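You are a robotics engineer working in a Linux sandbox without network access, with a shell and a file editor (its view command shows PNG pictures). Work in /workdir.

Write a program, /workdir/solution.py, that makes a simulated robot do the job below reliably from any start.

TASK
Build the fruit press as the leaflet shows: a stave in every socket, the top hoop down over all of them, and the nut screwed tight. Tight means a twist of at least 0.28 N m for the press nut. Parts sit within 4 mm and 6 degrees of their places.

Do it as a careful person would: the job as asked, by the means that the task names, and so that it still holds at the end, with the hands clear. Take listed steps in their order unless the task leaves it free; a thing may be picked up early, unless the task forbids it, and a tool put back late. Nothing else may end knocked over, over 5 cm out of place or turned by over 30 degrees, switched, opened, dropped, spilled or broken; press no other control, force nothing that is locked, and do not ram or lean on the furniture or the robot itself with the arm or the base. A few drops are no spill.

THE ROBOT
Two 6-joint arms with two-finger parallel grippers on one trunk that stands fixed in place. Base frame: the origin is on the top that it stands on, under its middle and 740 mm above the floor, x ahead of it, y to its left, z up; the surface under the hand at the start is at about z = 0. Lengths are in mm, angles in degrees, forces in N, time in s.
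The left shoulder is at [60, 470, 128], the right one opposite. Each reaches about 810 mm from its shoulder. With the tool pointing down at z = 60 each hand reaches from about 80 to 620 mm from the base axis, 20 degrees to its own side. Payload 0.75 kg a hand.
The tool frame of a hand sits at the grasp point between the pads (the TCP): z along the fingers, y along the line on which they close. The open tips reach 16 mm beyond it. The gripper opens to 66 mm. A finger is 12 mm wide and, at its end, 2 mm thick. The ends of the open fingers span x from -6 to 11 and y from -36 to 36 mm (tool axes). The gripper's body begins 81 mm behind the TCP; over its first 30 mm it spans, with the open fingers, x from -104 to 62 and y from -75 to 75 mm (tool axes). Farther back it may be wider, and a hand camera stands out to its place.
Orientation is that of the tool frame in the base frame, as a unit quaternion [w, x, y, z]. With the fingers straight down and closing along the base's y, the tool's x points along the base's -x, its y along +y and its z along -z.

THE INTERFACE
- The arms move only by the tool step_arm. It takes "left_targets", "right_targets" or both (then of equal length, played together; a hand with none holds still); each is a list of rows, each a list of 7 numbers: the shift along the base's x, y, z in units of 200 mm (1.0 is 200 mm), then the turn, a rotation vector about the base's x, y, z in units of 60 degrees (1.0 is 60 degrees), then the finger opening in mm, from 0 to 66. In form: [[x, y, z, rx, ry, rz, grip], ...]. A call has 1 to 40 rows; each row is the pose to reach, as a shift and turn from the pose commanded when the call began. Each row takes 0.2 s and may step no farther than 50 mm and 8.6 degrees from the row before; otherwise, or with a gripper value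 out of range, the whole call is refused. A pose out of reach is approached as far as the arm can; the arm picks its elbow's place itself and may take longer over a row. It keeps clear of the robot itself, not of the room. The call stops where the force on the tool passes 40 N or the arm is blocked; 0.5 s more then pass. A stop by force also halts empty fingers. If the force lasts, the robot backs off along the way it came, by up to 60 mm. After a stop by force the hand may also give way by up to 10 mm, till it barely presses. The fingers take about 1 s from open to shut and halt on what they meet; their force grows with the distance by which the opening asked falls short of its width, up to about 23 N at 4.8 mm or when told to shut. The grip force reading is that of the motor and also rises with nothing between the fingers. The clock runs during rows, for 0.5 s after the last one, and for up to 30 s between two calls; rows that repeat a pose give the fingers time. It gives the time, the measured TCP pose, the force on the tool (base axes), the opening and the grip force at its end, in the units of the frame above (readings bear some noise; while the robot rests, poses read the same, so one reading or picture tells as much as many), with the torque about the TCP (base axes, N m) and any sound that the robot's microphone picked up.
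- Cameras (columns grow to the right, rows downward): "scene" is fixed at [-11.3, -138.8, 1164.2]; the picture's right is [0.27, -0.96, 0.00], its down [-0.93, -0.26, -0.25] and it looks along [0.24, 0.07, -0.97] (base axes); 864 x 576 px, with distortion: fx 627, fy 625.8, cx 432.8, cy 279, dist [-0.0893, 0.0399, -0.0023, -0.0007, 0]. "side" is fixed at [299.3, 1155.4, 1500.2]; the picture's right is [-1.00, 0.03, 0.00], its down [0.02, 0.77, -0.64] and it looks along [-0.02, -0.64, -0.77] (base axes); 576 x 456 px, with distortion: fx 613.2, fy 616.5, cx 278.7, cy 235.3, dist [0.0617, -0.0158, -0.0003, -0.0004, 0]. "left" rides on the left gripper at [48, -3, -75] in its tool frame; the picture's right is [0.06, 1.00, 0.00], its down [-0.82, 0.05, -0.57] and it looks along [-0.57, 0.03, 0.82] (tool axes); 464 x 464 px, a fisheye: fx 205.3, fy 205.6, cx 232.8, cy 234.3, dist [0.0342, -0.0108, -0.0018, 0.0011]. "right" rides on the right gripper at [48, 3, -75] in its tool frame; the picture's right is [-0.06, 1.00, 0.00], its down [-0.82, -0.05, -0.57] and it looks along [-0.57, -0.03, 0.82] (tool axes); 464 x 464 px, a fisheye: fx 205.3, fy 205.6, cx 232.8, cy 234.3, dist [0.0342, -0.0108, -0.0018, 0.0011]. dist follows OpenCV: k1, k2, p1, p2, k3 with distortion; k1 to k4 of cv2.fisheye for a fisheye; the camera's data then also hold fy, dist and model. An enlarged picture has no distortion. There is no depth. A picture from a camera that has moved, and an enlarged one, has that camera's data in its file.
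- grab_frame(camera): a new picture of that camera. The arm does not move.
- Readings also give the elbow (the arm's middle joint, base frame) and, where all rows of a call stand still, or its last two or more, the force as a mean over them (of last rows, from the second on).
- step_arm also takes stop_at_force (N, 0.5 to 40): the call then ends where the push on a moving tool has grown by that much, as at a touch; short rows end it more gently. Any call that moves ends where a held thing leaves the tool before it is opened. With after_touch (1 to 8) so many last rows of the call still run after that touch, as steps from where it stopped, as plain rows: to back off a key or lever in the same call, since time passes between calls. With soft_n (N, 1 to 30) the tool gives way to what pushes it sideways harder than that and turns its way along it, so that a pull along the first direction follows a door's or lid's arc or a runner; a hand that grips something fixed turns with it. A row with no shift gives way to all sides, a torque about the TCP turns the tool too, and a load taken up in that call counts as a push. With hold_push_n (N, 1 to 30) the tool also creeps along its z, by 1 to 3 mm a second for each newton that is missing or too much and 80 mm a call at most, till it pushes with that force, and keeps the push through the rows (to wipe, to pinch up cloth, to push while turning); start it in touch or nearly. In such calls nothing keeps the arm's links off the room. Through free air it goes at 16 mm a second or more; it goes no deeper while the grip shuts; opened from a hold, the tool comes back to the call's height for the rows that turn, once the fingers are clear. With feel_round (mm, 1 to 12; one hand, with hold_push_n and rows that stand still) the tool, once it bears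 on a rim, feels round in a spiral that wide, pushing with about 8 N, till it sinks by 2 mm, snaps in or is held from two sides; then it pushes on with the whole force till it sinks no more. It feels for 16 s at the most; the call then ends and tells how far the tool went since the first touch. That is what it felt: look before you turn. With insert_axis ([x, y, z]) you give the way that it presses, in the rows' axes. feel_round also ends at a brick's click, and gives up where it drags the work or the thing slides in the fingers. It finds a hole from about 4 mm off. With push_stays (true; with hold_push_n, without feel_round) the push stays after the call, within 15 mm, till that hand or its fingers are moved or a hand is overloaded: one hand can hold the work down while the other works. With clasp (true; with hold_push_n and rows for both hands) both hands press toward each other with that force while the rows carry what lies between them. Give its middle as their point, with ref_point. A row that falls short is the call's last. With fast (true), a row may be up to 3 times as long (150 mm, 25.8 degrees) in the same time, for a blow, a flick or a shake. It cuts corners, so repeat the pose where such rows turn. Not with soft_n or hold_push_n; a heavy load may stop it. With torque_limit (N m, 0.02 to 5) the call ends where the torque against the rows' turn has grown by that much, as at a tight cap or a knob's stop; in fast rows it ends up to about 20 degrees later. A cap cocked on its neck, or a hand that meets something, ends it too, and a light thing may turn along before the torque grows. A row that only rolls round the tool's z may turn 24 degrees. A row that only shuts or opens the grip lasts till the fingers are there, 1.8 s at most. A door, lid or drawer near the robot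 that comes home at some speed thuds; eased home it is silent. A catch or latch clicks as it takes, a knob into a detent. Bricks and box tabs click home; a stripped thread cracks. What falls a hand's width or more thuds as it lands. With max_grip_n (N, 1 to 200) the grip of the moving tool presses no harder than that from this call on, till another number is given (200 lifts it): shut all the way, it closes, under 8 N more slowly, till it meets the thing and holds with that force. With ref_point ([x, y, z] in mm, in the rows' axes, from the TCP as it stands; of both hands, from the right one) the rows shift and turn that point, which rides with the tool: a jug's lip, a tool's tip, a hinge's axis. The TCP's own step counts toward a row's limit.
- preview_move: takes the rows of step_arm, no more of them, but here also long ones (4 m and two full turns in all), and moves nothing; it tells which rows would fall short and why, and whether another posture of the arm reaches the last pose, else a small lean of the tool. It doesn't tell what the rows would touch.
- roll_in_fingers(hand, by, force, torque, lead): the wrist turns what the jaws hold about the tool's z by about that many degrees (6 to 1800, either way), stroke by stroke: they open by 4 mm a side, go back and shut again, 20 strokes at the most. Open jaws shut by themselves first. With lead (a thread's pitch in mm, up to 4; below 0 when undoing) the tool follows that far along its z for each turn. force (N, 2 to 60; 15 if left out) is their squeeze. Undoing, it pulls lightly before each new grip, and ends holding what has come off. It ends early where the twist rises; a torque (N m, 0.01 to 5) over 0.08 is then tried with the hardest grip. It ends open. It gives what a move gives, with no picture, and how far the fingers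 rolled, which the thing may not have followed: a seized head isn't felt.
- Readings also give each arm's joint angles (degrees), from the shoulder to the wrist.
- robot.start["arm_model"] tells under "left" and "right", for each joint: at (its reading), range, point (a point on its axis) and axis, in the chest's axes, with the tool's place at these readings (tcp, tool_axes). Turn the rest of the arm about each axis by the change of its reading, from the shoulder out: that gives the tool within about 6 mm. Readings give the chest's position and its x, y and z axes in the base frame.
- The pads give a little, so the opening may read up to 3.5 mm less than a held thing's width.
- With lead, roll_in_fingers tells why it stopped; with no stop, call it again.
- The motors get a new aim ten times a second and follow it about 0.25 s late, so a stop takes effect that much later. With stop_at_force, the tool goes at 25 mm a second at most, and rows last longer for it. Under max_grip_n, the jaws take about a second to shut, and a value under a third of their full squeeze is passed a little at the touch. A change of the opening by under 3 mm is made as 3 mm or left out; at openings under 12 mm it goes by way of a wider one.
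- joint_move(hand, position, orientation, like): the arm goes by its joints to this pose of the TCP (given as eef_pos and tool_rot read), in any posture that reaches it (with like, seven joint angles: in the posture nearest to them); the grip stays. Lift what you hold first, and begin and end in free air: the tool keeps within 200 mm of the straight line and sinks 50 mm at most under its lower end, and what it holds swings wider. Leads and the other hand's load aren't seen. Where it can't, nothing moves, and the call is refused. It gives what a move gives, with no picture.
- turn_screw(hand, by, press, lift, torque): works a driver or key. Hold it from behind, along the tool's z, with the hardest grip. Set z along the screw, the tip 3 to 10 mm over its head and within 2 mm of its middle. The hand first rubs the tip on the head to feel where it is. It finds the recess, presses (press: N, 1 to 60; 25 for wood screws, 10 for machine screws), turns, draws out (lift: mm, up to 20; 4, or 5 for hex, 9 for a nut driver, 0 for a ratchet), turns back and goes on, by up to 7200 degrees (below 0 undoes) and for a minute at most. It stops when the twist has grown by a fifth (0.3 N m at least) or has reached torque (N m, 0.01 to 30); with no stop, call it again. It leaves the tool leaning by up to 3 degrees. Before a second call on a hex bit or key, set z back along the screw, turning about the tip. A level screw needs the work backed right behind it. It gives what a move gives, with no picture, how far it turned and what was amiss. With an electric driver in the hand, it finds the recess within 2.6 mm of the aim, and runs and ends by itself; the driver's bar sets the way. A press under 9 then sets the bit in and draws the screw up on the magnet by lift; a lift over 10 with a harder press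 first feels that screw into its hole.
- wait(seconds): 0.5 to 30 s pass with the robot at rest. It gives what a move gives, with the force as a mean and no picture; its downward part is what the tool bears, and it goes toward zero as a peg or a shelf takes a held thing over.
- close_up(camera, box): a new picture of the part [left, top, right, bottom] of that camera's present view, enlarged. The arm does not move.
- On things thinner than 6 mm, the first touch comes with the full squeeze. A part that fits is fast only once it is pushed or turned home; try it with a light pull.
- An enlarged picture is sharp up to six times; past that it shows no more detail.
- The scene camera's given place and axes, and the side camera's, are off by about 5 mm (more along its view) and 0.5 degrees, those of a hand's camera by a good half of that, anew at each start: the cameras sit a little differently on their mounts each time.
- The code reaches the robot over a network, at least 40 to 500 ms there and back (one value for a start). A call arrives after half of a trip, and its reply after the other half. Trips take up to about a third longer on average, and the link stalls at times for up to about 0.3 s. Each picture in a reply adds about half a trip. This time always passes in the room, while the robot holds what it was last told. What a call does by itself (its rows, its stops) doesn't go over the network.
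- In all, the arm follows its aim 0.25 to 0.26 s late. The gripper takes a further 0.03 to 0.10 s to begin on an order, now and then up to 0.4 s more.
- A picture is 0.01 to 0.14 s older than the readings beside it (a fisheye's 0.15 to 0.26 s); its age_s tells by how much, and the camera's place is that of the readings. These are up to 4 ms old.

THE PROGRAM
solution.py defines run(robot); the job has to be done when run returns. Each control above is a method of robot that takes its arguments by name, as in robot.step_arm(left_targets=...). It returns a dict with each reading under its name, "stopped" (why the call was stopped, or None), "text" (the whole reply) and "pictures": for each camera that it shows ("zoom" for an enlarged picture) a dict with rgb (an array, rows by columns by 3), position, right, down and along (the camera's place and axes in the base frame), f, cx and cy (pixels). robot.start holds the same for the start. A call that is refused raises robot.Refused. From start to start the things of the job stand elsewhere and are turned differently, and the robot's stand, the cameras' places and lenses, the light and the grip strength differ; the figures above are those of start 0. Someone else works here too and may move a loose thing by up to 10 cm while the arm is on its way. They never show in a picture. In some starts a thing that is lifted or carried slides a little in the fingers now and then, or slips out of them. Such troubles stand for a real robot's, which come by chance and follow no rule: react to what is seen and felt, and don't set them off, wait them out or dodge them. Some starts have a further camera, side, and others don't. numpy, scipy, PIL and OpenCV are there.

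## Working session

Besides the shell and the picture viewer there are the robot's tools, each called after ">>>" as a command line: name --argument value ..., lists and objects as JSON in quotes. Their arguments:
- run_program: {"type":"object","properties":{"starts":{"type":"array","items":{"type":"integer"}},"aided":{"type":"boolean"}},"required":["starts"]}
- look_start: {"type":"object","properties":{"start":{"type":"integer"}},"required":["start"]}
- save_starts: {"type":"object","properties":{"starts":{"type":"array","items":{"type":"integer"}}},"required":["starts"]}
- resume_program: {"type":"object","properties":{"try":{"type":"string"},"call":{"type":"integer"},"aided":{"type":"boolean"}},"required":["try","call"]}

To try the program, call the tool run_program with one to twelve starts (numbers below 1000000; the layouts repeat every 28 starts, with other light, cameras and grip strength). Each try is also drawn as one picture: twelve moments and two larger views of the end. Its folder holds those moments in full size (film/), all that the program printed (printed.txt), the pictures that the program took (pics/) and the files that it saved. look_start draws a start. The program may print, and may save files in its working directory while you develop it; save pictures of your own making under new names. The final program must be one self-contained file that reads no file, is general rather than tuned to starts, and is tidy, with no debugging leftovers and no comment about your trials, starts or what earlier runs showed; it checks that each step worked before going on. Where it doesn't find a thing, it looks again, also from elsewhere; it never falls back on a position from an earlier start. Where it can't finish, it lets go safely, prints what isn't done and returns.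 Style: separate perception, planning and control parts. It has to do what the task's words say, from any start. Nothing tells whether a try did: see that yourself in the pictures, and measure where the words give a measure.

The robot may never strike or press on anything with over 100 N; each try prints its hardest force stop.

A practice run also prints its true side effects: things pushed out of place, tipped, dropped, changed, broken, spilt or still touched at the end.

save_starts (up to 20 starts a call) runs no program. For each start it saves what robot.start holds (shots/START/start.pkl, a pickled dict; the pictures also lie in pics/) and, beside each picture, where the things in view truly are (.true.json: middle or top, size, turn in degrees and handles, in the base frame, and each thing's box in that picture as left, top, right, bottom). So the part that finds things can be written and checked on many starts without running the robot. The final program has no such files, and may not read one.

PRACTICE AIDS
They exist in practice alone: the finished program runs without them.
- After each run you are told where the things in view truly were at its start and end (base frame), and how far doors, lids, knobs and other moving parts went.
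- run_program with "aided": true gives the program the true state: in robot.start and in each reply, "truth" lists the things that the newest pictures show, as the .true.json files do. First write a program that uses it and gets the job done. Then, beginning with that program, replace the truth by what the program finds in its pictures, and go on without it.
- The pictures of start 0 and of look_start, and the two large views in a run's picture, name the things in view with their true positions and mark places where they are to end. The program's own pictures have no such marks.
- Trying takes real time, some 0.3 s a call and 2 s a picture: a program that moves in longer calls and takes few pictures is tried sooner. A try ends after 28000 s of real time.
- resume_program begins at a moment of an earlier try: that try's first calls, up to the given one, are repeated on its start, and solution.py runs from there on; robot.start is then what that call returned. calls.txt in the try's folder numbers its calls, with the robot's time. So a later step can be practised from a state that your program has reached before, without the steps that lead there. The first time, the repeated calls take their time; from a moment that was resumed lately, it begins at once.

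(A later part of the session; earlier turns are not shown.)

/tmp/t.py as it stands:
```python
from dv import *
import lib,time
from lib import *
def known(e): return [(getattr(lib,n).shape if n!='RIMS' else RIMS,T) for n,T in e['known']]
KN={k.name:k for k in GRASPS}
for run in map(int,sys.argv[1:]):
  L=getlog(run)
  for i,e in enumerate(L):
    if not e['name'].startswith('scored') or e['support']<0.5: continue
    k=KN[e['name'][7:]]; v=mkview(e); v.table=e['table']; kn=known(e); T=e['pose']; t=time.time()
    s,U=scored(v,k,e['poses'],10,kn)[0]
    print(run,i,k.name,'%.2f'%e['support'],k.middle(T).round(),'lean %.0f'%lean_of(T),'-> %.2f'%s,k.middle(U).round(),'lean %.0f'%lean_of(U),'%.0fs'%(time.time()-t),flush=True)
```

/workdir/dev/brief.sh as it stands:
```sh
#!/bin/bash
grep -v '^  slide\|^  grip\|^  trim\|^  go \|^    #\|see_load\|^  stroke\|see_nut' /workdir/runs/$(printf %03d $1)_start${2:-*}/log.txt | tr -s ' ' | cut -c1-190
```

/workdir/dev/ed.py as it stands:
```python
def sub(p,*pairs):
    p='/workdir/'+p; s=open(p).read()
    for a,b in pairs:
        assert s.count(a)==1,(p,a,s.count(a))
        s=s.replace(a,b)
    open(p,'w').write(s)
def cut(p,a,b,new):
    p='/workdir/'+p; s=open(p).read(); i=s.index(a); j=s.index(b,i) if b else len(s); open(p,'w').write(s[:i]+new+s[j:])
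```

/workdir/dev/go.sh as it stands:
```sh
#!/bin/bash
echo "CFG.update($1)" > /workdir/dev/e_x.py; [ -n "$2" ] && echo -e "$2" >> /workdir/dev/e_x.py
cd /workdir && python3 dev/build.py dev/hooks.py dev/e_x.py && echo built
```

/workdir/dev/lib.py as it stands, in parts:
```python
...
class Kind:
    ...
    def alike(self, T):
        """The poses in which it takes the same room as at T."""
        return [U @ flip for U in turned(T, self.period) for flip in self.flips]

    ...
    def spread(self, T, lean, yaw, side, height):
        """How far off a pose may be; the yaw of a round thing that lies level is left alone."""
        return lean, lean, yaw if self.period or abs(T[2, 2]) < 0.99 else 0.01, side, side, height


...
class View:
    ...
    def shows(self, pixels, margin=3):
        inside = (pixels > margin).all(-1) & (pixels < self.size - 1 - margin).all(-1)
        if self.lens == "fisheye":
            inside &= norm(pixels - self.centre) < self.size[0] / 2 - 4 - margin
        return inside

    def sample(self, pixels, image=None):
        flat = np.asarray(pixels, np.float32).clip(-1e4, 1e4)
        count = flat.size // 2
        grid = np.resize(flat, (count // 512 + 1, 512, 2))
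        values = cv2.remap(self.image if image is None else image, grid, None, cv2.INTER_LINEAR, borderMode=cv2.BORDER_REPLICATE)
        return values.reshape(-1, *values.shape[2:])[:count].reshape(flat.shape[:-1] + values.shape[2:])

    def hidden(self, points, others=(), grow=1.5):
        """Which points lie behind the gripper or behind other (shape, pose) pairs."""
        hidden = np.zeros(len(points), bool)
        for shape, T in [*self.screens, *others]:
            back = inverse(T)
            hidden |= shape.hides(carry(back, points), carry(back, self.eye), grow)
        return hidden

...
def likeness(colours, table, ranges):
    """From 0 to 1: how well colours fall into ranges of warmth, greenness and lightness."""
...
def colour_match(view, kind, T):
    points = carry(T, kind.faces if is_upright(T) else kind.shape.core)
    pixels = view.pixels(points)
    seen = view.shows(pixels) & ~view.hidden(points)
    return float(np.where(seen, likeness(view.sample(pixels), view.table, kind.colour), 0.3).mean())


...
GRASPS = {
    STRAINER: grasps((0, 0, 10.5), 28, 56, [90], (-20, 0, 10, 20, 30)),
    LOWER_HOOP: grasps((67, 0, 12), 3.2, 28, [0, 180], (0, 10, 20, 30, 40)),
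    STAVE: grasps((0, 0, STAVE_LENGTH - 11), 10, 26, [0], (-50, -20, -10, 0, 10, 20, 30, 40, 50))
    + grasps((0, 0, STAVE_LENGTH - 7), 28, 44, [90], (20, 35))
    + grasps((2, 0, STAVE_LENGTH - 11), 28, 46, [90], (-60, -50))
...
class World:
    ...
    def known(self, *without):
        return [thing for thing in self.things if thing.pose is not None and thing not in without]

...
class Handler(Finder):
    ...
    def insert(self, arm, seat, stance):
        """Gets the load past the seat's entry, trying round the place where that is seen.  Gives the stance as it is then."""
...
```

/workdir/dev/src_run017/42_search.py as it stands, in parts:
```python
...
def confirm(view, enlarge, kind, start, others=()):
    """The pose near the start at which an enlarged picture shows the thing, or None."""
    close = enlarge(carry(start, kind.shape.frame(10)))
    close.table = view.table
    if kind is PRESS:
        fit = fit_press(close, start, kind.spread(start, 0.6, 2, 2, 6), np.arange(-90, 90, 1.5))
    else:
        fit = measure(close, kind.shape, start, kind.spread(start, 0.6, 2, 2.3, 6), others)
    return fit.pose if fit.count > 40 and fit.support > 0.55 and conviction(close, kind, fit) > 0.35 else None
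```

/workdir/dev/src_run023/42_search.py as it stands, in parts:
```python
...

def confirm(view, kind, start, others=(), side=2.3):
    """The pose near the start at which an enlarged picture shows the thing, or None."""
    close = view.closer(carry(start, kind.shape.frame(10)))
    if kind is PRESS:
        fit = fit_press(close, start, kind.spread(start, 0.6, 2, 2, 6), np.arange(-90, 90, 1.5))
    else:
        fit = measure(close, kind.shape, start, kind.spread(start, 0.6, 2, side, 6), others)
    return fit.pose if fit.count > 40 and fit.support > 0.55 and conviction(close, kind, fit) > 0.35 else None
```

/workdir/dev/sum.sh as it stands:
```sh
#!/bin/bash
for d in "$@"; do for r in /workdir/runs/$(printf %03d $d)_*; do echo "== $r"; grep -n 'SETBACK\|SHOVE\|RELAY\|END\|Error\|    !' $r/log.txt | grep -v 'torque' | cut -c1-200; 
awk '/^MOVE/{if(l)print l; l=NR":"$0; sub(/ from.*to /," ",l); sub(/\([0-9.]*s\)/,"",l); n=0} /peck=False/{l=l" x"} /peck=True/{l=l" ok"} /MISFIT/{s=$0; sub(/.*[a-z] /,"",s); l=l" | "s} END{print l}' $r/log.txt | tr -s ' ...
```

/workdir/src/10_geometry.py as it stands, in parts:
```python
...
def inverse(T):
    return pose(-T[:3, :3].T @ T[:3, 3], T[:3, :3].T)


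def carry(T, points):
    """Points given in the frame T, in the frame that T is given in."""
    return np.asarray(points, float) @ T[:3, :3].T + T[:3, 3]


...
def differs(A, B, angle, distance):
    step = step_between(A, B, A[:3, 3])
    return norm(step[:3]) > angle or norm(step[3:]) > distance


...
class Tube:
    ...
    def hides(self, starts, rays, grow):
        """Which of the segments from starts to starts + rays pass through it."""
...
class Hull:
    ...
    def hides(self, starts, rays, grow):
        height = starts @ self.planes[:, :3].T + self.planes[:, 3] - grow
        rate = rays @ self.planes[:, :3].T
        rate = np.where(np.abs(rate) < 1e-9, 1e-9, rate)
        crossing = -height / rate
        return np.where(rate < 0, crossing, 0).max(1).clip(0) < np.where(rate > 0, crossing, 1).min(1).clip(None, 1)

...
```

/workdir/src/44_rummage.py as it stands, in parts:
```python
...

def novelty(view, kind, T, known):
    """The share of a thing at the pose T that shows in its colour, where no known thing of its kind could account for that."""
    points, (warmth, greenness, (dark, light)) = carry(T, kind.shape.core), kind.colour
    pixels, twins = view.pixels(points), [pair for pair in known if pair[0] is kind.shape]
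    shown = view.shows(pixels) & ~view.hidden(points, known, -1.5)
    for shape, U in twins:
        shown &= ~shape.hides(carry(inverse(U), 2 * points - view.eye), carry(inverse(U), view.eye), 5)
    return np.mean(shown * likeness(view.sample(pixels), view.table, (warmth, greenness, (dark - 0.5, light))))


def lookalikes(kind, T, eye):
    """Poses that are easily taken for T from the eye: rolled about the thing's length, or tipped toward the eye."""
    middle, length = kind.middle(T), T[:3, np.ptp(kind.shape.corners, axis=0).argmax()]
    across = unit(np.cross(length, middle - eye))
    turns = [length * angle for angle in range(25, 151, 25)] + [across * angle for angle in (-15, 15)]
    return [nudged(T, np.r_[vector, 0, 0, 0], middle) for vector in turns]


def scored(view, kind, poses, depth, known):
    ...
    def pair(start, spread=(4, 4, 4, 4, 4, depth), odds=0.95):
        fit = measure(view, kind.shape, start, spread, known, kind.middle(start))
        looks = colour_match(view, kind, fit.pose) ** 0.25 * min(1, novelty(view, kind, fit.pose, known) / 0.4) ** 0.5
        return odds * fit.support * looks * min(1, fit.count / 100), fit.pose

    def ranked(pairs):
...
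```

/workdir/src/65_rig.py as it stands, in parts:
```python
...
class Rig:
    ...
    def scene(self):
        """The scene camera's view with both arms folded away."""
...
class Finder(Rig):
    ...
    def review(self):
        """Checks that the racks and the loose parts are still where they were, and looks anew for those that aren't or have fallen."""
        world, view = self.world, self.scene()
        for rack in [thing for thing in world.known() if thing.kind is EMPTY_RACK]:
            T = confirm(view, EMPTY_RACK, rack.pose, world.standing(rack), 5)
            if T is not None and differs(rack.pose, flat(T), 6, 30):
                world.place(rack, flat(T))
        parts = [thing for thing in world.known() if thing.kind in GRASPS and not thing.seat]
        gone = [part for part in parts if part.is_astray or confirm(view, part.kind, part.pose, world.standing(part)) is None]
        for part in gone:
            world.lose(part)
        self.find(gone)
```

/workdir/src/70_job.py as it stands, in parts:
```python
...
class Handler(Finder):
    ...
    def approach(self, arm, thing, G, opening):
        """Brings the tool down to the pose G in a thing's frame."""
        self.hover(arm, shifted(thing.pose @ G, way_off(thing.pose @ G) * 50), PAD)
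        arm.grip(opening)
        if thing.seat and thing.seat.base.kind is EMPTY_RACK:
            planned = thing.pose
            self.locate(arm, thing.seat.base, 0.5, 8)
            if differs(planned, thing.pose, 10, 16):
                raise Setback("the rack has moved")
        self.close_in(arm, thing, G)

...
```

```bash
cd /workdir; cat > /tmp/e.py <<'E'
import sys; sys.path.insert(0,'/workdir/dev')
from ed import *
cut('src/44_rummage.py','def novelty(','def lookalikes(','''def credibility(view, kind, T, known):
    """From 0 to 1: how far a thing at the pose T shows in its colour, and where no known thing of its kind accounts for that."""
    points, (warmth, greenness, (dark, light)) = carry(T, kind.shape.core), kind.colour
    pixels = view.pixels(points)
    shown = view.shows(pixels) & ~view.hidden(points, known, -1.5)
    fresh = alike = shown * likeness(view.sample(pixels), view.table, (warmth, greenness, (dark - 0.8, light + 0.2)))
    for U in [U for shape, U in known if shape is kind.shape]:
        fresh = fresh * ~kind.shape.hides(carry(inverse(U), 2 * points - view.eye), carry(inverse(U), view.eye), 5)
    return (alike.sum() / max(shown.sum(), 1)) ** 0.75 * min(1, fresh.mean() / 0.4) ** 0.5


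''')
sub('src/44_rummage.py',('''        looks = colour_match(view, kind, fit.pose) ** 0.25 * min(1, novelty(view, kind, fit.pose, known) / 0.4) ** 0.5
        return odds * fit.support * looks * min(1, fit.count / 100), fit.pose
''','''        return odds * fit.support * min(1, fit.count / 100) * credibility(view, kind, fit.pose, known), fit.pose
'''))
E
python3 /tmp/e.py; dev/go.sh ""
cd dev; (OMP_NUM_THREADS=1 PYTHONPATH=/workdir/dev:$PYTHONPATH timeout 500 python3 /tmp/t.py 22 23 > /tmp/o1 2>&1 &  OMP_NUM_THREADS=1 PYTHONPATH=/workdir/dev:$PYTHONPATH timeout 500 python3 /tmp/t.py 24 > /tmp/o2 2>&1; wait); cat /tmp/o1 /tmp/o2 | tr -s ' ' | grep -v -- '-> 0\.[0-4]' | sed 's/stave //; s/lean //g'
```

```text
built
22 12 top hoop 0.98 [418. -57. 10.] 180 -> 0.99 [418. -57. 10.] 180 3s
22 17 top hoop 0.87 [426. -59. 12.] 179 -> 0.87 [426. -59. 12.] 179 1s
22 43 press plate 0.95 [ 355. -224. 9.] 0 -> 0.95 [ 355. -224. 9.] 0 2s
22 45 press plate 0.90 [ 359. -227. 13.] 1 -> 0.90 [ 359. -227. 13.] 1 2s
22 63 press block 0.91 [ 193. -286. 16.] 180 -> 0.91 [ 193. -286. 16.] 180 3s
22 65 press block 0.96 [ 195. -281. 16.] 179 -> 0.93 [ 195. -281. 16.] 179 3s
22 90 press block 0.89 [ 77. -112. 14.] 1 -> 0.87 [ 77. -112. 14.] 1 3s
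22 92 press block 0.95 [ 76. -112. 17.] 1 -> 0.93 [ 76. -112. 17.] 1 4s
22 112 washer 0.98 [511. 60. 2.] 0 -> 0.98 [511. 60. 2.] 0 2s
22 114 washer 0.95 [516. 63. 3.] 1 -> 0.95 [516. 63. 3.] 1 1s
22 129 press nut 0.93 [338. 358. 10.] 0 -> 0.93 [338. 358. 10.] 0 3s
22 130 press nut 0.70 [273. 189. 159.] 106 -> 0.59 [275. 190. 156.] 105 6s
22 131 press nut 0.62 [203. 192. 124.] 105 -> 0.52 [202. 188. 137.] 105 3s
22 132 press nut 0.60 [291. 218. 62.] 106 -> 0.53 [289. 216. 67.] 106 3s
22 134 press nut 0.92 [340. 362. 15.] 1 -> 0.92 [340. 362. 15.] 1 2s
23 14 strainer disc 0.89 [474. -3. 3.] 0 -> 0.88 [474. -3. 3.] 0 3s
23 16 strainer disc 0.87 [481. 0. 8.] 0 -> 0.87 [481. 0. 8.] 0 3s
23 36 lower hoop 0.90 [464. 147. 22.] 167 -> 0.87 [464. 147. 22.] 167 2s
23 38 lower hoop 0.88 [470. 147. 31.] 167 -> 0.89 [470. 147. 31.] 167 1s
23 61 0.51 [294. -42. 100.] 7 -> 0.66 [293. -33. 32.] 54 6s
23 67 0.65 [299. -37. 71.] 116 -> 0.81 [299. -38. 74.] 114 6s
23 74 0.53 [291. -41. 97.] 79 -> 0.81 [300. -37. 73.] 66 7s
23 77 0.52 [274. -24. 51.] 20 -> 0.61 [269. -22. 49.] 15 6s
23 81 0.68 [298. -36. 68.] 64 -> 0.80 [299. -38. 72.] 66 6s
23 109 0.82 [298. -37. 67.] 64 -> 0.85 [298. -37. 67.] 64 2s
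23 111 0.65 [273. -24. 71.] 30 -> 0.64 [273. -24. 71.] 30 6s
23 131 0.99 [332. 169. 15.] 90 -> 0.99 [332. 169. 15.] 90 3s
23 136 0.88 [321. 166. 46.] 89 -> 0.88 [321. 166. 46.] 89 1s
23 175 0.87 [292. -36. 62.] 70 -> 0.87 [292. -36. 62.] 70 2s
23 176 0.72 [288. -36. 71.] 111 -> 0.87 [289. -37. 70.] 109 5s
23 179 0.91 [298. -36. 73.] 71 -> 0.89 [298. -36. 73.] 71 1s
23 185 0.57 [280. 134. 142.] 98 -> 0.51 [298. 144. 92.] 79 6s
23 191 0.63 [336. 151. 78.] 63 -> 0.51 [326. 133. 81.] 55 7s
24 16 0.89 [416. -87. 13.] 90 -> 1.00 [416. -87. 13.] 90 3s
24 22 0.87 [424. -90. 16.] 90 -> 0.90 [424. -90. 16.] 90 2s
24 44 0.52 [291. -11. 160.] 63 -> 0.75 [323. 0. 68.] 76 7s
24 49 0.83 [332. 0. 74.] 70 -> 0.87 [334. -0. 76.] 75 4s
24 71 0.55 [322. 5. 63.] 112 -> 0.68 [321. -0. 71.] 103 7s
24 72 0.55 [324. 4. 57.] 110 -> 0.55 [321. 2. 67.] 108 6s
24 78 0.54 [319. 18. 107.] 18 -> 0.55 [319. 18. 107.] 18 7s
24 80 0.52 [340. 32. 56.] 180 -> 0.50 [326. 28. 56.] 1 4s
24 96 0.88 [336. 83. 74.] 114 -> 0.88 [336. 83. 74.] 114 2s
24 101 0.91 [343. 84. 58.] 113 -> 0.91 [343. 84. 58.] 113 1s
24 113 0.56 [323. 10. 89.] 158 -> 0.56 [323. 10. 89.] 158 6s
24 117 0.54 [327. -2. 68.] 86 -> 0.94 [326. -1. 72.] 77 8s
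24 148 0.59 [332. -21. 37.] 39 -> 0.62 [335. -23. 49.] 52 6s
24 173 0.82 [230. 237. 17.] 108 -> 0.74 [233. 238. 8.] 74 7s
24 178 0.83 [231. 234. 23.] 113 -> 0.83 [231. 234. 23.] 113 9s
24 191 0.83 [240. 244. 23.] 64 -> 0.84 [242. 247. 15.] 67 7s
24 192 0.55 [203. 237. 44.] 170 -> 0.62 [236. 243. 34.] 95 8s
24 195 0.90 [237. 242. 26.] 64 -> 0.90 [237. 242. 26.] 64 1s
24 225 0.82 [331. 233. 88.] 179 -> 0.82 [331. 233. 88.] 179 7s
24 229 0.87 [331. 234. 86.] 179 -> 0.87 [331. 234. 86.] 179 1s
24 300 0.83 [461. 242. 56.] 0 -> 0.83 [461. 242. 56.] 0 7s
24 307 0.78 [459. 241. 62.] 0 -> 0.78 [459. 241. 62.] 0 3s
```

```bash
cd /workdir; cat > /tmp/e.py <<'E'
import sys; sys.path.insert(0,'/workdir/dev')
from ed import *
cut('src/65_rig.py','''        """Checks that the racks and the loose''','''        parts = [thing for thing in world.known() if thing.kind in GRASPS''','''        """Checks that the loose parts are still where they were, and looks anew for those that aren't or have fallen."""
        world, view = self.world, self.scene()
''')
sub('src/70_job.py',('differs(planned, thing.pose, 10, 16)','differs(planned, thing.pose, 10, 28)'))
sub('src/42_search.py',('def confirm(view, kind, start, others=(), side=2.3):','def confirm(view, kind, start, others=()):'),('kind.spread(start, 0.6, 2, side, 6), others)','kind.spread(start, 0.6, 2, 2.3, 6), others)'))
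E
python3 /tmp/e.py; grep -n 'confirm(' src/*; for r in runs/021_start*; do grep -A3 '^MOVE stave' $r/log.txt | grep -A0 '#.*other' | tr -s ' ' | cut -d' ' -f3- | head -20; echo; done; cat dev/build.py; cat dev/e_x.py; tail -12 dev/hooks.py
```

```text
src/42_search.py:197:def confirm(view, kind, start, others=()):
src/65_rig.py:161:            T = confirm(view, kind, start, world.standing())
src/65_rig.py:231:        gone = [part for part in parts if part.is_astray or confirm(view, part.kind, part.pose, world.standing(part)) is None]
other 0.96 n507 [-0. -0.1 -0. 0.9 -1.8 -2.1]
--
other 0.97 n441 [-0.1 0.1 -0.2 -0.1 0.2 1.7]
--
other 0.92 n371 [ 0.1 0. 0.1 -0.3 0.1 -0.1]
--
other 0.90 n488 [-0.4 0. -0. -1. -2.4 -1.7]
--
other 0.85 n432 [ 0.2 0.1 0.6 -3.2 0.8 -0.3]
--
other 0.95 n442 [ 0.8 -0.1 -0.4 2.3 2.6 1. ]
--
other 0.98 n392 [-0.3 0.2 0.5 -1.8 -1.7 -0.3]

other 0.88 n496 [ 0.1 0.1 0. 1. 0.1 -0.3]
--
other 0.97 n445 [ 0.3 -0.1 -0.1 1.3 2.5 -0.5]
--
other 0.98 n409 [-0.1 -0. 0. 1. -0.1 -0.1]
--
other 0.95 n517 [ 0.2 0. -0. -1. 1.1 -2.2]
--
other 0.95 n489 [ 0.3 0.1 0.3 -2. 2.3 -1.6]
--
other 0.97 n457 [ 0.1 0.4 -0.1 0.3 -1.5 0.7]
--
other 0.99 n416 [ 0.6 -0.6 -0.4 2.2 1.9 2. ]

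other 0.91 n476 [ 0.2 -0. 0.2 -0.4 0.2 -0.4]
--
other 0.89 n474 [ 0.3 -0.2 0.1 0.2 0.1 2.2]
--
other 0.96 n447 [ 0.2 0.2 -0.3 1. 0.1 2.4]
--
other 0.90 n455 [-0.1 0.3 0.3 -1.9 -0.5 -2.7]
--
other 0.86 n384 [-0.1 0. -0.1 -0.2 -0.5 1.2]
--
other 0.95 n385 [ 0.2 -0. 0.3 -0.2 1.2 0.1]
--
other 0.97 n390 [ 0.6 -0.2 0. -1.1 -1. 1.2]

import glob,sys
files=sorted(glob.glob('/workdir/src/*.py'))
txt='\n\n'.join(open(f).read() for f in files)
open('/workdir/dev/lib.py','w').write(txt)
for f in sys.argv[1:]: txt+='\n\n'+open(f).read()
open('/workdir/solution.py','w').write(txt)
compile(txt,'solution.py','exec')
CFG.update()
            _follow2(self,path[:n],free=False,rest=0); self.opening=min(66,self.width+8); note('INJECT drop',self.load.kind.name,where(self),self.load_pose[:3,3])
            _follow2(self,path[n:n+3] or path[-1:],free=False,rest=0); raise Setback('injected drop')
    return _follow2(self,path,*a,**k)
Arm.follow=follow
def resumed(robot):
    b=restore(robot,'/workdir/runs/'+CFG['restore']) if CFG['restore'] else Builder(robot)
    if 'prepare' in _G: prepare(b)
    try: b.build()
    except Setback as s: print('Stopped',s)
    except Enough: pass
    b.withdraw(); print(b.undone())
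experiment=resumed
```

```bash
cd /workdir; dev/go.sh "" "del experiment"; cp -r src dev/src_run025
```

```text
built
```

>>> run_program --starts '[34,37,38,41]'

```text
start 34: the program ran to its end; ended at 991 s after 445 calls; force stops 0; side effects: none; picture: runs/025_start34/film.png
truly, at the start (base frame, mm): strainer disc middle [221.0, -60.0, 8.0], turned -99.0 degrees; lower hoop middle [454.0, 479.0, 10.0], turned -43.0 degrees; top hoop middle [312.0, -254.0, 10.0], turned 87.0 degrees; oak stave middle [153.0, 244.0, 61.0], turned -1.0 degrees; oak stave middle [198.0, 243.0, 61.0], turned -1.0 degrees; oak stave middle [243.0, 242.0, 61.0], turned -1.0 degrees; oak stave middle [288.0, 241.0, 61.0], turned -1.0 degrees; oak stave middle [333.0, 240.0, 61.0], turned -1.0 degrees; oak stave middle [220.0, 340.0, 61.0], turned -3.0 degrees; oak stave middle [265.0, 338.0, 61.0], turned -3.0 degrees; oak stave middle [310.0, 335.0, 61.0], turned -3.0 degrees; oak stave middle [355.0, 333.0, 61.0], turned -3.0 degrees; oak stave middle [400.0, 330.0, 61.0], turned -3.0 degrees; press plate middle [382.0, -55.0, 13.0], turned 160.0 degrees; press block middle [10.0, -89.0, 20.0], turned 169.0 degrees; press block middle [69.0, -247.0, 20.0], turned 160.0 degrees
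truly, at the end (base frame, mm): strainer disc middle [310.0, 80.0, 48.0], turned -87.0 degrees; lower hoop middle [310.0, 81.0, 72.0], turned -146.0 degrees; top hoop middle [311.0, 81.0, 144.0], turned 162.0 degrees; oak stave middle [357.0, 45.0, 95.0], turned -36.0 degrees; oak stave middle [368.0, 80.0, 95.0], turned 0.0 degrees; oak stave middle [328.0, 135.0, 95.0], turned 72.0 degrees; oak stave middle [357.0, 114.0, 95.0], turned 36.0 degrees; oak stave middle [292.0, 135.0, 95.0], turned 108.0 degrees; oak stave middle [293.0, 25.0, 95.0], turned 72.0 degrees; oak stave middle [263.0, 114.0, 95.0], turned -36.0 degrees; oak stave middle [252.0, 80.0, 95.0], turned 0.0 degrees; oak stave middle [263.0, 46.0, 95.0], turned 36.0 degrees; oak stave middle [328.0, 25.0, 95.0], turned -72.0 degrees; press plate middle [311.0, 79.0, 68.0], turned 144.0 degrees; press block middle [10.0, -89.0, 20.0], turned 169.0 degrees; press block middle [310.0, 79.0, 100.0], turned 90.0 degrees
Setback: there is no free way
Setback: there is no free way
Setback: there is no free way
Setback: there is no free way
Setback: there is no free way
Setback: there is no free way
Setback: there is no free way
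Setback: there is no free way
Setback: there is no free way
Setback: there is no free way
Setback: there is no free way
Setback: there is no free way
Setback: there is no free way
Setback: there is no free way
Stopped: the press block could not be fitted
Not done: a press block is not fitted
Not done: a washer is not fitted
Not done: a press nut is not fitted
Not done: the press nut is not tight

start 37: the program ran to its end; ended at 1271 s after 649 calls; force stops 0; side effects: none; picture: runs/025_start37/film.png
truly, at the start (base frame, mm): strainer disc middle [475.0, -46.0, 8.0], turned 95.0 degrees; lower hoop middle [355.0, 307.0, 10.0], turned 103.0 degrees; top hoop middle [416.0, -504.0, 10.0], turned 168.0 degrees; oak stave middle [109.0, -15.0, 61.0], turned 12.0 degrees; oak stave middle [153.0, -6.0, 61.0], turned 12.0 degrees; oak stave middle [198.0, 3.0, 61.0], turned 12.0 degrees; oak stave middle [242.0, 12.0, 61.0], turned 12.0 degrees; oak stave middle [286.0, 21.0, 61.0], turned 12.0 degrees; oak stave middle [284.0, 134.0, 61.0], turned 7.0 degrees; oak stave middle [329.0, 139.0, 61.0], turned 7.0 degrees; oak stave middle [373.0, 145.0, 61.0], turned 7.0 degrees; oak stave middle [418.0, 150.0, 61.0], turned 7.0 degrees; oak stave middle [463.0, 155.0, 61.0], turned 7.0 degrees; press plate middle [408.0, -296.0, 13.0], turned 64.0 degrees; press block middle [163.0, -135.0, 20.0], turned -62.0 degrees; press block middle [226.0, -436.0, 20.0], turned -8.0 degrees
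truly, at the end (base frame, mm): strainer disc middle [309.0, -121.0, 48.0], turned 111.0 degrees; lower hoop middle [309.0, -120.0, 72.0], turned -28.0 degrees; top hoop middle [309.0, -120.0, 144.0], turned -131.0 degrees; oak stave middle [357.0, -86.0, 95.0], turned 35.0 degrees; oak stave middle [328.0, -65.0, 95.0], turned -108.0 degrees; oak stave middle [368.0, -120.0, 95.0], turned 0.0 degrees; oak stave middle [328.0, -175.0, 95.0], turned -72.0 degrees; oak stave middle [357.0, -154.0, 95.0], turned -36.0 degrees; oak stave middle [263.0, -154.0, 95.0], turned 36.0 degrees; oak stave middle [292.0, -175.0, 95.0], turned -108.0 degrees; oak stave middle [252.0, -120.0, 95.0], turned 0.0 degrees; oak stave middle [263.0, -86.0, 95.0], turned -36.0 degrees; oak stave middle [292.0, -65.0, 95.0], turned -72.0 degrees; press plate middle [310.0, -120.0, 68.0], turned 80.0 degrees; press block middle [310.0, -119.0, 138.0], turned -180.0 degrees; press block middle [311.0, -119.0, 99.0], turned 90.0 degrees
The press is built and its nut is tight.

start 38: the program ran to its end; ended at 1339 s after 638 calls; force stops 0; side effects: none; picture: runs/025_start38/film.png
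truly, at the start (base frame, mm): strainer disc middle [103.0, -240.0, 8.0], turned -167.0 degrees; lower hoop middle [448.0, 347.0, 10.0], turned 142.0 degrees; top hoop middle [389.0, -473.0, 10.0], turned 95.0 degrees; oak stave middle [347.0, 96.0, 61.0], turned -19.0 degrees; oak stave middle [390.0, 81.0, 61.0], turned -19.0 degrees; oak stave middle [432.0, 66.0, 61.0], turned -19.0 degrees; oak stave middle [475.0, 51.0, 61.0], turned -19.0 degrees; oak stave middle [517.0, 36.0, 61.0], turned -19.0 degrees; oak stave middle [308.0, 190.0, 61.0], turned -1.0 degrees; oak stave middle [353.0, 189.0, 61.0], turned -1.0 degrees; oak stave middle [398.0, 188.0, 61.0], turned -1.0 degrees; oak stave middle [443.0, 187.0, 61.0], turned -1.0 degrees; oak stave middle [488.0, 185.0, 61.0], turned -1.0 degrees; press plate middle [385.0, -296.0, 13.0], turned -150.0 degrees; press block middle [259.0, -236.0, 20.0], turned -123.0 degrees; press block middle [188.0, -352.0, 20.0], turned 25.0 degrees
truly, at the end (base frame, mm): strainer disc middle [310.0, -70.0, 48.0], turned 173.0 degrees; lower hoop middle [310.0, -71.0, 72.0], turned 23.0 degrees; top hoop middle [310.0, -71.0, 144.0], turned 141.0 degrees; oak stave middle [328.0, -125.0, 95.0], turned -72.0 degrees; oak stave middle [368.0, -70.0, 95.0], turned -1.0 degrees; oak stave middle [357.0, -104.0, 95.0], turned -36.0 degrees; oak stave middle [292.0, -125.0, 95.0], turned -108.0 degrees; oak stave middle [263.0, -36.0, 95.0], turned -36.0 degrees; oak stave middle [357.0, -36.0, 95.0], turned 36.0 degrees; oak stave middle [328.0, -15.0, 95.0], turned 72.0 degrees; oak stave middle [292.0, -15.0, 95.0], turned 108.0 degrees; oak stave middle [252.0, -70.0, 95.0], turned 0.0 degrees; oak stave middle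 [263.0, -105.0, 95.0], turned 36.0 degrees; press plate middle [311.0, -70.0, 68.0], turned -121.0 degrees; press block middle [309.0, -69.0, 99.0], turned -89.0 degrees; press block middle [311.0, -69.0, 138.0], turned 1.0 degrees
Setback: the stave has slid in the fingers
The press is built and its nut is tight.

start 41: the program ran to its end; ended at 1448 s after 623 calls; force stops 0; side effects: none; picture: runs/025_start41/film.png
truly, at the start (base frame, mm): strainer disc middle [132.0, 70.0, 8.0], turned -9.0 degrees; lower hoop middle [520.0, 517.0, 10.0], turned 82.0 degrees; top hoop middle [272.0, -311.0, 10.0], turned 102.0 degrees; oak stave middle [238.0, 258.0, 61.0], turned -21.0 degrees; oak stave middle [280.0, 243.0, 61.0], turned -21.0 degrees; oak stave middle [322.0, 227.0, 61.0], turned -21.0 degrees; oak stave middle [364.0, 211.0, 61.0], turned -21.0 degrees; oak stave middle [406.0, 195.0, 61.0], turned -21.0 degrees; oak stave middle [212.0, 384.0, 61.0], turned -4.0 degrees; oak stave middle [257.0, 381.0, 61.0], turned -4.0 degrees; oak stave middle [302.0, 378.0, 61.0], turned -4.0 degrees; oak stave middle [347.0, 375.0, 61.0], turned -4.0 degrees; oak stave middle [391.0, 372.0, 61.0], turned -4.0 degrees; press plate middle [524.0, 121.0, 13.0], turned 107.0 degrees; press block middle [72.0, -204.0, 20.0], turned -25.0 degrees; press block middle [145.0, -67.0, 20.0], turned 178.0 degrees
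truly, at the end (base frame, mm): strainer disc middle [310.0, 80.0, 48.0], turned 8.0 degrees; lower hoop middle [309.0, 80.0, 72.0], turned 68.0 degrees; top hoop middle [312.0, 78.0, 144.0], turned 176.0 degrees; oak stave middle [329.0, 24.0, 95.0], turned 108.0 degrees; oak stave middle [368.0, 80.0, 95.0], turned 0.0 degrees; oak stave middle [328.0, 135.0, 95.0], turned 72.0 degrees; oak stave middle [357.0, 114.0, 95.0], turned 36.0 degrees; oak stave middle [357.0, 45.0, 95.0], turned -36.0 degrees; oak stave middle [264.0, 113.0, 95.0], turned -36.0 degrees; oak stave middle [292.0, 25.0, 95.0], turned 72.0 degrees; oak stave middle [293.0, 134.0, 95.0], turned 108.0 degrees; oak stave middle [253.0, 80.0, 95.0], turned 0.0 degrees; oak stave middle [263.0, 46.0, 95.0], turned 36.0 degrees; press plate middle [309.0, 79.0, 68.0], turned 92.0 degrees; press block middle [311.0, 78.0, 138.0], turned 0.0 degrees; press block middle [310.0, 79.0, 99.0], turned 89.0 degrees
The press is built and its nut is tight.
```

```bash
cd /workdir; dev/sum.sh 25 | cut -c1-150 | grep -v 'no free way' | head -150; dev/brief.sh 25 34 | tail -55 | head -14
```

```text
== /workdir/runs/025_start34
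493:SHOVE press block right cost 3.8 from [  9.  -90.6   0. ] by [66.8  5.5  0. ] (6.1s)
500:SHOVE press block right cost 3.8 from [  9.  -90.6   0. ] by [66.8  5.5  0. ] (5.2s)
506:SHOVE press block right cost 3.8 from [  9.  -90.6   0. ] by [66.8  5.5  0. ] (6.5s)
512:SHOVE press block right cost 3.8 from [  9.  -90.6   0. ] by [66.8  5.5  0. ] (6.4s)
518:SHOVE press block right cost 3.8 from [  9.  -90.6   0. ] by [66.8  5.5  0. ] (6.7s)
524:SHOVE press block right cost 3.8 from [  9.  -90.6   0. ] by [66.8  5.5  0. ] (5.5s)
530:SHOVE press block right cost 3.8 from [  9.  -90.6   0. ] by [66.8  5.5  0. ] (6.3s)
536:SHOVE press block right cost 3.8 from [  9.  -90.6   0. ] by [66.8  5.5  0. ] (5.8s)
542:SHOVE press block right cost 3.8 from [  9.  -90.6   0. ] by [66.8  5.5  0. ] (6.2s)
548:SHOVE press block right cost 3.8 from [  9.  -90.6   0. ] by [66.8  5.5  0. ] (6.0s)
554:SHOVE press block right cost 3.8 from [  9.  -90.6   0. ] by [66.8  5.5  0. ] (7.3s)
560:SHOVE press block right cost 3.8 from [  9.  -90.6   0. ] by [66.8  5.5  0. ] (6.1s)
566:SHOVE press block right cost 3.8 from [  9.  -90.6   0. ] by [66.8  5.5  0. ] (7.0s)
572:SHOVE press block right cost 3.8 from [  9.  -90.6   0. ] by [66.8  5.5  0. ] (6.1s)
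577:SETBACK the press block could not be fitted c445 run/run/build/fill/fill
578:END calls 445 clock 826 cpu 273
89:MOVE strainer disc left grasp 2 cost 4.2 drop 66 [-0. 0. 40.] ok | 0.58 [ 0. -0.1 -60. -0.7 1.1 2.6]
116:MOVE lower hoop left grasp 8 cost 5.7 drop 5 [-0. 0. 62.] ok | 0.27 [ -0.2 -0.1 -135. -1. 0.4 0.1]
142:MOVE stave left grasp 9 cost 2.4 drop 0 [ 17.8 -54.8 40. ] ok | 0.41 [0.1 0.2 0. 0.3 0.5 1.9]
169:MOVE stave left grasp 4 cost 2.4 drop 0 [ 46.6 -33.9 40. ] ok | 0.44 [ 0.4 0.1 -0.1 1.6 0.9 1.7]
196:MOVE stave left grasp 4 cost 1.7 drop 0 [57.6 0. 40. ] ok | 0.38 [-0.1 0. 0.1 1.4 0.5 1.5]
223:MOVE stave left grasp 3 cost 1.6 drop 0 [17.8 54.8 40. ] ok | 0.37 [-1.3 0.2 -0. 1.1 -1.9 1.6]
250:MOVE stave left grasp 3 cost 1.6 drop 0 [46.6 33.9 40. ] ok | 0.83 [ 0.6 -0.6 -0.2 1.5 0.7 3.7]
277:MOVE stave left grasp 3 cost 2.1 drop 0 [-17.8 54.8 40. ] ok | 0.51 [0.5 0. 0.2 1.3 1.7 2.3]
304:MOVE stave left grasp 3 cost 2.2 drop 0 [-17.8 -54.8 40. ] ok | 0.19 [ 0.2 -1. 179.7 0.2 1.3 0.7]
331:MOVE stave left grasp 3 cost 2.1 drop 0 [-46.6 33.9 40. ] ok | 0.29 [ -0.7 1.2 179.8 0.8 -0.9 1.3]
359:MOVE stave left grasp 3 cost 1.8 drop 0 [-57.6 0. 40. ] ok | 0.25 [ -0.9 0.6 179.9 0.7 -0.3 1.1]
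386:MOVE stave left grasp 3 cost 1.8 drop 0 [-46.6 -33.9 40. ] ok | 0.25 [ 1. -0.7 -179.9 0.9 -0.5 1.1]
413:MOVE top hoop right grasp 2 cost 3.9 drop 0 [ -0. 0. 134.5] ok | 0.18 [ -0.6 -0.6 -180. -0.6 -0.2 0.2]
440:MOVE press plate right grasp 4 cost 7.5 drop 72 [-0. 0. 55.] ok | 0.31 [ 0.4 0.3 60. -0.7 -1. 0.2]
467:MOVE press block right grasp 7 cost 8.0 drop 36 [-0. 0. 80.] ok | 0.49 [-0.1 -0.5 0.4 -1.7 0.4 -0. ]
== /workdir/runs/025_start37
516:SHOVE press block right cost 3.4 from [ 163.8 -134.5    0. ] by [ 14.6 -65.4   0. ] (10.8s)
532:SHOVE press block right cost 3.6 from [ 185.5 -185.6    0. ] by [ 11.1 -66.1   0. ] (11.2s)
600:MOVE press nut left grasp 3 cost 1.5 drop 0 RELAY from [122.1 230.5   0. ] to [-203.6  207.3    0. ] (1.5s)
693:END calls 649 clock 1271 cpu 182
89:MOVE strainer disc right grasp 2 cost 4.5 drop 66 [ 0. 0. 40.] ok | 0.49 [ 0.2 -0.1 60. -1.6 -0.2 2.2]
115:MOVE lower hoop left grasp 8 cost 5.4 drop 5 [ 0. 0. 62.] ok | 0.62 [ -0.1 -0.2 -165. -2. 1.4 -0.6]
142:MOVE stave right grasp 4 cost 2.1 drop 0 [46.6 33.9 40. ] ok | 0.22 [ 0.2 -0.3 179.4 0.6 -0.3 1. ]
170:MOVE stave right grasp 4 cost 2.1 drop 0 [17.8 54.8 40. ] ok | 0.49 [ 0.5 -0.1 -0.1 2. 1.2 1.8]
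197:MOVE stave right grasp 4 cost 1.7 drop 0 [57.6 0. 40. ] ok | 0.32 [ -0. 0.2 179.6 0.8 -0.9 1.5]
224:MOVE stave right grasp 4 cost 1.6 drop 0 [ 17.8 -54.8 40. ] ok | 0.29 [ -0.2 -0.5 -179.7 0.6 -1. 1.3]
251:MOVE stave right grasp 4 cost 1.7 drop 0 [ 46.6 -33.9 40. ] ok | 0.36 [ -0.1 -0.4 -179.8 0. -0.6 1.6]
278:MOVE stave right grasp 6 cost 5.6 drop 0 [-46.6 -33.9 40. ] ok | 0.37 [ 0.2 -0.3 0. 1.7 0.5 0.8]
305:MOVE stave right grasp 7 cost 7.4 drop 10 [-17.8 -54.8 40. ] ok | 0.23 [ -0.1 0.4 179.8 0.2 -0.9 1. ]
333:MOVE stave left grasp 9 cost 5.9 drop 12.5 [-17.8 54.8 40. ] ok | 0.48 [ -0.2 0.3 179.9 1.9 -0.9 1.6]
361:MOVE stave left grasp 6 cost 6.0 drop 5 [-46.6 33.9 40. ] ok | 0.15 [ -0.7 0.8 179.9 0.6 -0.7 0.5]
388:MOVE stave left grasp 6 cost 4.8 drop 5 [-57.6 0. 40. ] x x x ok | 0.36 [ -0.8 0.8 179.7 1.7 -1.2 1.1]
437:MOVE top hoop right grasp 5 cost 1.4 drop 0 [ 0. 0. 134.5] ok | 0.45 [ -0.3 0.1 -45. -1.6 -1. 0.1]
464:MOVE press plate right grasp 1 cost 4.0 drop 60 [ 0. 0. 55.] ok | 0.06 [-0.2 0. 45. -0.1 -0.2 -0.1]
490:MOVE press block right grasp 4 cost 3.0 drop 24 [ 0. 0. 80.] ok | 0.27 [-0.2 0.2 -0.6 0.8 -0.6 -1. ]
548:MOVE press block right grasp 4 cost 2.3 drop 0 [ 0. 0. 119.] ok | 0.26 [-0.2 0.2 -0.3 -0.9 0.5 -0.2]
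574:MOVE washer right grasp 4 cost 3.4 drop 6 [ 0. 0. 158.] ok | 0.29 [ 0.1 0.1 45. -0.1 0.2 1.3]
600:MOVE press nut left grasp 3 cost 1.5 drop 0 RELAY [-203.6 207.3 0. ] 
619:MOVE press nut right grasp 4 cost 1.6 drop 0 [ 0. 0. 179.] ok | 0.22 [-0. 0. 59.5 -0.9 -0.3 0.1]
== /workdir/runs/025_start38
223:SETBACK the stave has slid in the fingers c168 persist/advance/leave/insert/stance_as_held
680:END calls 638 clock 1338 cpu 162
89:MOVE strainer disc right grasp 1 cost 4.4 drop 66 [ 0. 0. 40.] ok | 0.52 [ 0.2 -0. 60. -0.4 0.5 2.3]
115:MOVE lower hoop left grasp 8 cost 5.2 drop 5 [ 0. 0. 62.] ok | 0.22 [ -0.1 0. -150. -0.5 0.7 -0.5]
142:MOVE stave right grasp 6 cost 4.1 drop 0 [ 17.8 -54.8 40. ] ok | 0.39 [ -0.1 -0.2 -179.9 0.7 -1.1 1.8]
170:MOVE stave right grasp 6 cost 4.2 drop 0 [57.6 0. 40. ] ok | 0.43 [ 1.2 0.3 179.8 -1.1 -1. 1.9]
197:MOVE stave right grasp 6 cost 4.7 drop 5 [ 46.6 -33.9 40. ] x x ok
253:MOVE stave right grasp 7 cost 5.9 drop 10 [ 46.6 -33.9 40. ] ok | 0.29 [ -0.4 0.4 179.5 1. -1.1 1.3]
281:MOVE stave left grasp 5 cost 3.2 drop 0 [46.6 33.9 40. ] ok | 0.41 [ 0.3 0. -0.3 1.4 1.1 1.5]
309:MOVE stave left grasp 4 cost 2.9 drop 0 [17.8 54.8 40. ] ok | 0.54 [-1.5 0.1 -0. 1.4 -3. 0.4]
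336:MOVE stave right grasp 7 cost 6.2 drop 0 [-17.8 -54.8 40. ] ok | 0.21 [ 0.1 0.2 -179.6 0.7 0.1 0.9]
364:MOVE stave left grasp 6 cost 4.4 drop 0 [-46.6 -33.9 40. ] ok | 0.26 [ -0.6 0.1 179.9 1.1 0.6 0.3]
392:MOVE stave left grasp 4 cost 3.5 drop 0 [-17.8 54.8 40. ] ok | 0.17 [ 0.2 -0.7 -0. 1.1 -0. 0.5]
419:MOVE stave left grasp 5 cost 3.1 drop 0 [-57.6 0. 40. ] ok | 0.19 [ -1.1 0.8 179.8 0.8 -0.5 0. ]
446:MOVE stave left grasp 10 cost 6.3 drop 12.5 [-46.6 33.9 40. ] ok | 0.40 [ 1.2 -0.1 -179.9 2.3 -0.1 1.6]
473:MOVE top hoop right grasp 5 cost 1.5 drop 0 [ 0. 0. 134.5] ok | 0.19 [ -0.5 0.1 -45. 0.1 -0.8 0.8]
500:MOVE press plate right grasp 1 cost 4.1 drop 60 [ 0. 0. 55.] ok | 0.39 [ 0.1 0.1 60. 1.5 -0.4 1.4]
527:MOVE press block right grasp 5 cost 2.9 drop 24 [ 0. 0. 80.] ok | 0.15 [ 0. -0.1 0.3 0.6 0.3 0.3]
553:MOVE press block right grasp 4 cost 2.4 drop 0 [ 0. 0. 119.] ok | 0.26 [-0.2 0.2 0.1 0.5 0.8 0.7]
579:MOVE washer right grasp 3 cost 2.0 drop 6 [ 0. 0. 158.] ok | 0.48 [ 0.1 -0.2 60. -0.6 0.3 2.1]
605:MOVE press nut left grasp 0 cost 7.8 drop 0 [ 0. 0. 179.] ok | 0.25 [ 1. 0.2 149.1 0.2 -0.2 -2.6]
== /workdir/runs/025_start41
520:MOVE press block right grasp 4 cost 1.8 drop 0 RELAY from [  71.5 -204.7    0. ] to [-202.7 -113.3    0. ] (1.0s)
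666:END calls 623 clock 1448 cpu 159
89:MOVE strainer disc left grasp 2 cost 4.2 drop 66 [ 0. 0. 40.] ok | 0.53 [ 0.1 0. -60. 0.2 0.9 2.4]
116:MOVE lower hoop left grasp 3 cost 5.4 drop 5 [ 0. 0. 62.] ok | 0.20 [ 0. -0.1 30. -0.2 0.8 -0.8]
142:MOVE stave left grasp 9 cost 2.4 drop 0 [ 46.6 -33.9 40. ] ok | 0.42 [ 0. -0. 0.1 0.6 -0.1 1.9]
169:MOVE stave left grasp 3 cost 3.0 drop 0 [ 17.8 -54.8 40. ] ok | 0.34 [ -0.5 1.7 -179.9 -0.3 2.4 0.6]
196:MOVE stave left grasp 4 cost 2.1 drop 0 [57.6 0. 40. ] ok | 0.68 [-1.9 0.5 -0.5 0.7 -4.3 0.4]
224:MOVE stave left grasp 3 cost 1.9 drop 0 [17.8 54.8 40. ] ok | 0.46 [-1.2 0.1 -0.2 1.2 -2.5 1.5]
251:MOVE stave left grasp 4 cost 1.9 drop 0 [46.6 33.9 40. ] ok | 0.40 [ 0.2 0.7 -0.1 -0.1 0.7 1.8]
278:MOVE stave left grasp 3 cost 2.3 drop 0 [-17.8 54.8 40. ] x x ok | 0.37 [-1.1 0.1 0.1 1.3 -1.5 1.3]
317:MOVE stave left grasp 3 cost 2.4 drop 0 [-17.8 -54.8 40. ] ok | 0.32 [ 0.5 -2.2 179.7 0.3 2.2 0.4]
344:MOVE stave left grasp 3 cost 2.3 drop 0 [-46.6 33.9 40. ] ok | 0.28 [ 0.6 -0.9 -179.8 0.6 -0.7 1.3]
371:MOVE stave left grasp 3 cost 2.0 drop 0 [-57.6 0. 40. ] x x ok | 0.28 [ -1. 0.9 179.9 1.5 -0.9 1.2]
411:MOVE stave left grasp 3 cost 2.0 drop 0 [-46.6 -33.9 40. ] ok | 0.25 [ -0.9 1. 179.9 0.4 -1.2 1.1]
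439:MOVE top hoop right grasp 2 cost 4.2 drop 0 [ 0. 0. 134.5] ok | 0.59 [ -0.4 -0.6 -180. 1.4 -1.9 0.4]
466:MOVE press plate left grasp 2 cost 4.4 drop 66 [ 0. 0. 55.] ok | 0.41 [ -0.4 0.6 -60. -1.7 -0.5 -2.6]
494:MOVE press block left grasp 4 cost 3.8 drop 24 [ 0. 0. 80.] ok | 0.27 [ -0.1 0.6 179.7 -0.1 -1.2 0.2]
520:MOVE press block right grasp 4 cost 1.8 drop 0 RELAY [-202.7 -113.3 0. ] 
539:MOVE press block left grasp 5 cost 1.9 drop 0 [ 0. 0. 119.] ok | 0.18 [ 0.1 0.2 0.2 -0.4 -0.5 0.8]
566:MOVE washer left grasp 2 cost 1.9 drop 6 [ 0. 0. 158.] ok | 0.25 [ -0. 0.1 -60. -0.7 0.2 1.1]
593:MOVE press nut left grasp 8 cost 2.9 drop 0 [ 0. 0. 179.] ok | 0.37 [ -0.1 -0.1 -29.3 0.3 1.4 0.5]
MOVE top hoop right grasp 2 cost 3.9 drop 0 from [ 309.9 -253.8 0. ] to [ -0. 0. 134.5] (0.2s)
 peck=True r [ 0.5 1. 141.4] lean 0.1 w20.6 c337 t707 +6 
 MISFIT top hoop 0.18 [ -0.6 -0.6 -180. -0.6 -0.2 0.2]
CHECKPOINT call 341
MOVE press plate right grasp 4 cost 7.5 drop 72 from [381.2 -55.5 0. ] to [-0. 0. 55.] (1.6s)
 peck=True r [ 0.9 0.9 180.7] lean 1.2 w40.9 c364 t758 +7 
 MISFIT press plate 0.31 [ 0.4 0.3 60. -0.7 -1. 0.2]
CHECKPOINT call 368
MOVE press block right grasp 7 cost 8.0 drop 36 from [ 68.1 -249.1 0. ] to [-0. 0. 80.] (0.5s)
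 peck=True r [ 0.8 1.1 182.7] lean 0.8 w39.4 c384 t802 +3 
 MISFIT press block 0.49 [-0.1 -0.5 0.4 -1.7 0.4 -0. ]
CHECKPOINT call 388
SHOVE press block right cost 3.8 from [ 9. -90.6 0. ] by [66.8 5.5 0. ] (6.1s)
SETBACK there is no free way c388 approach/hover/travel/go/route
```

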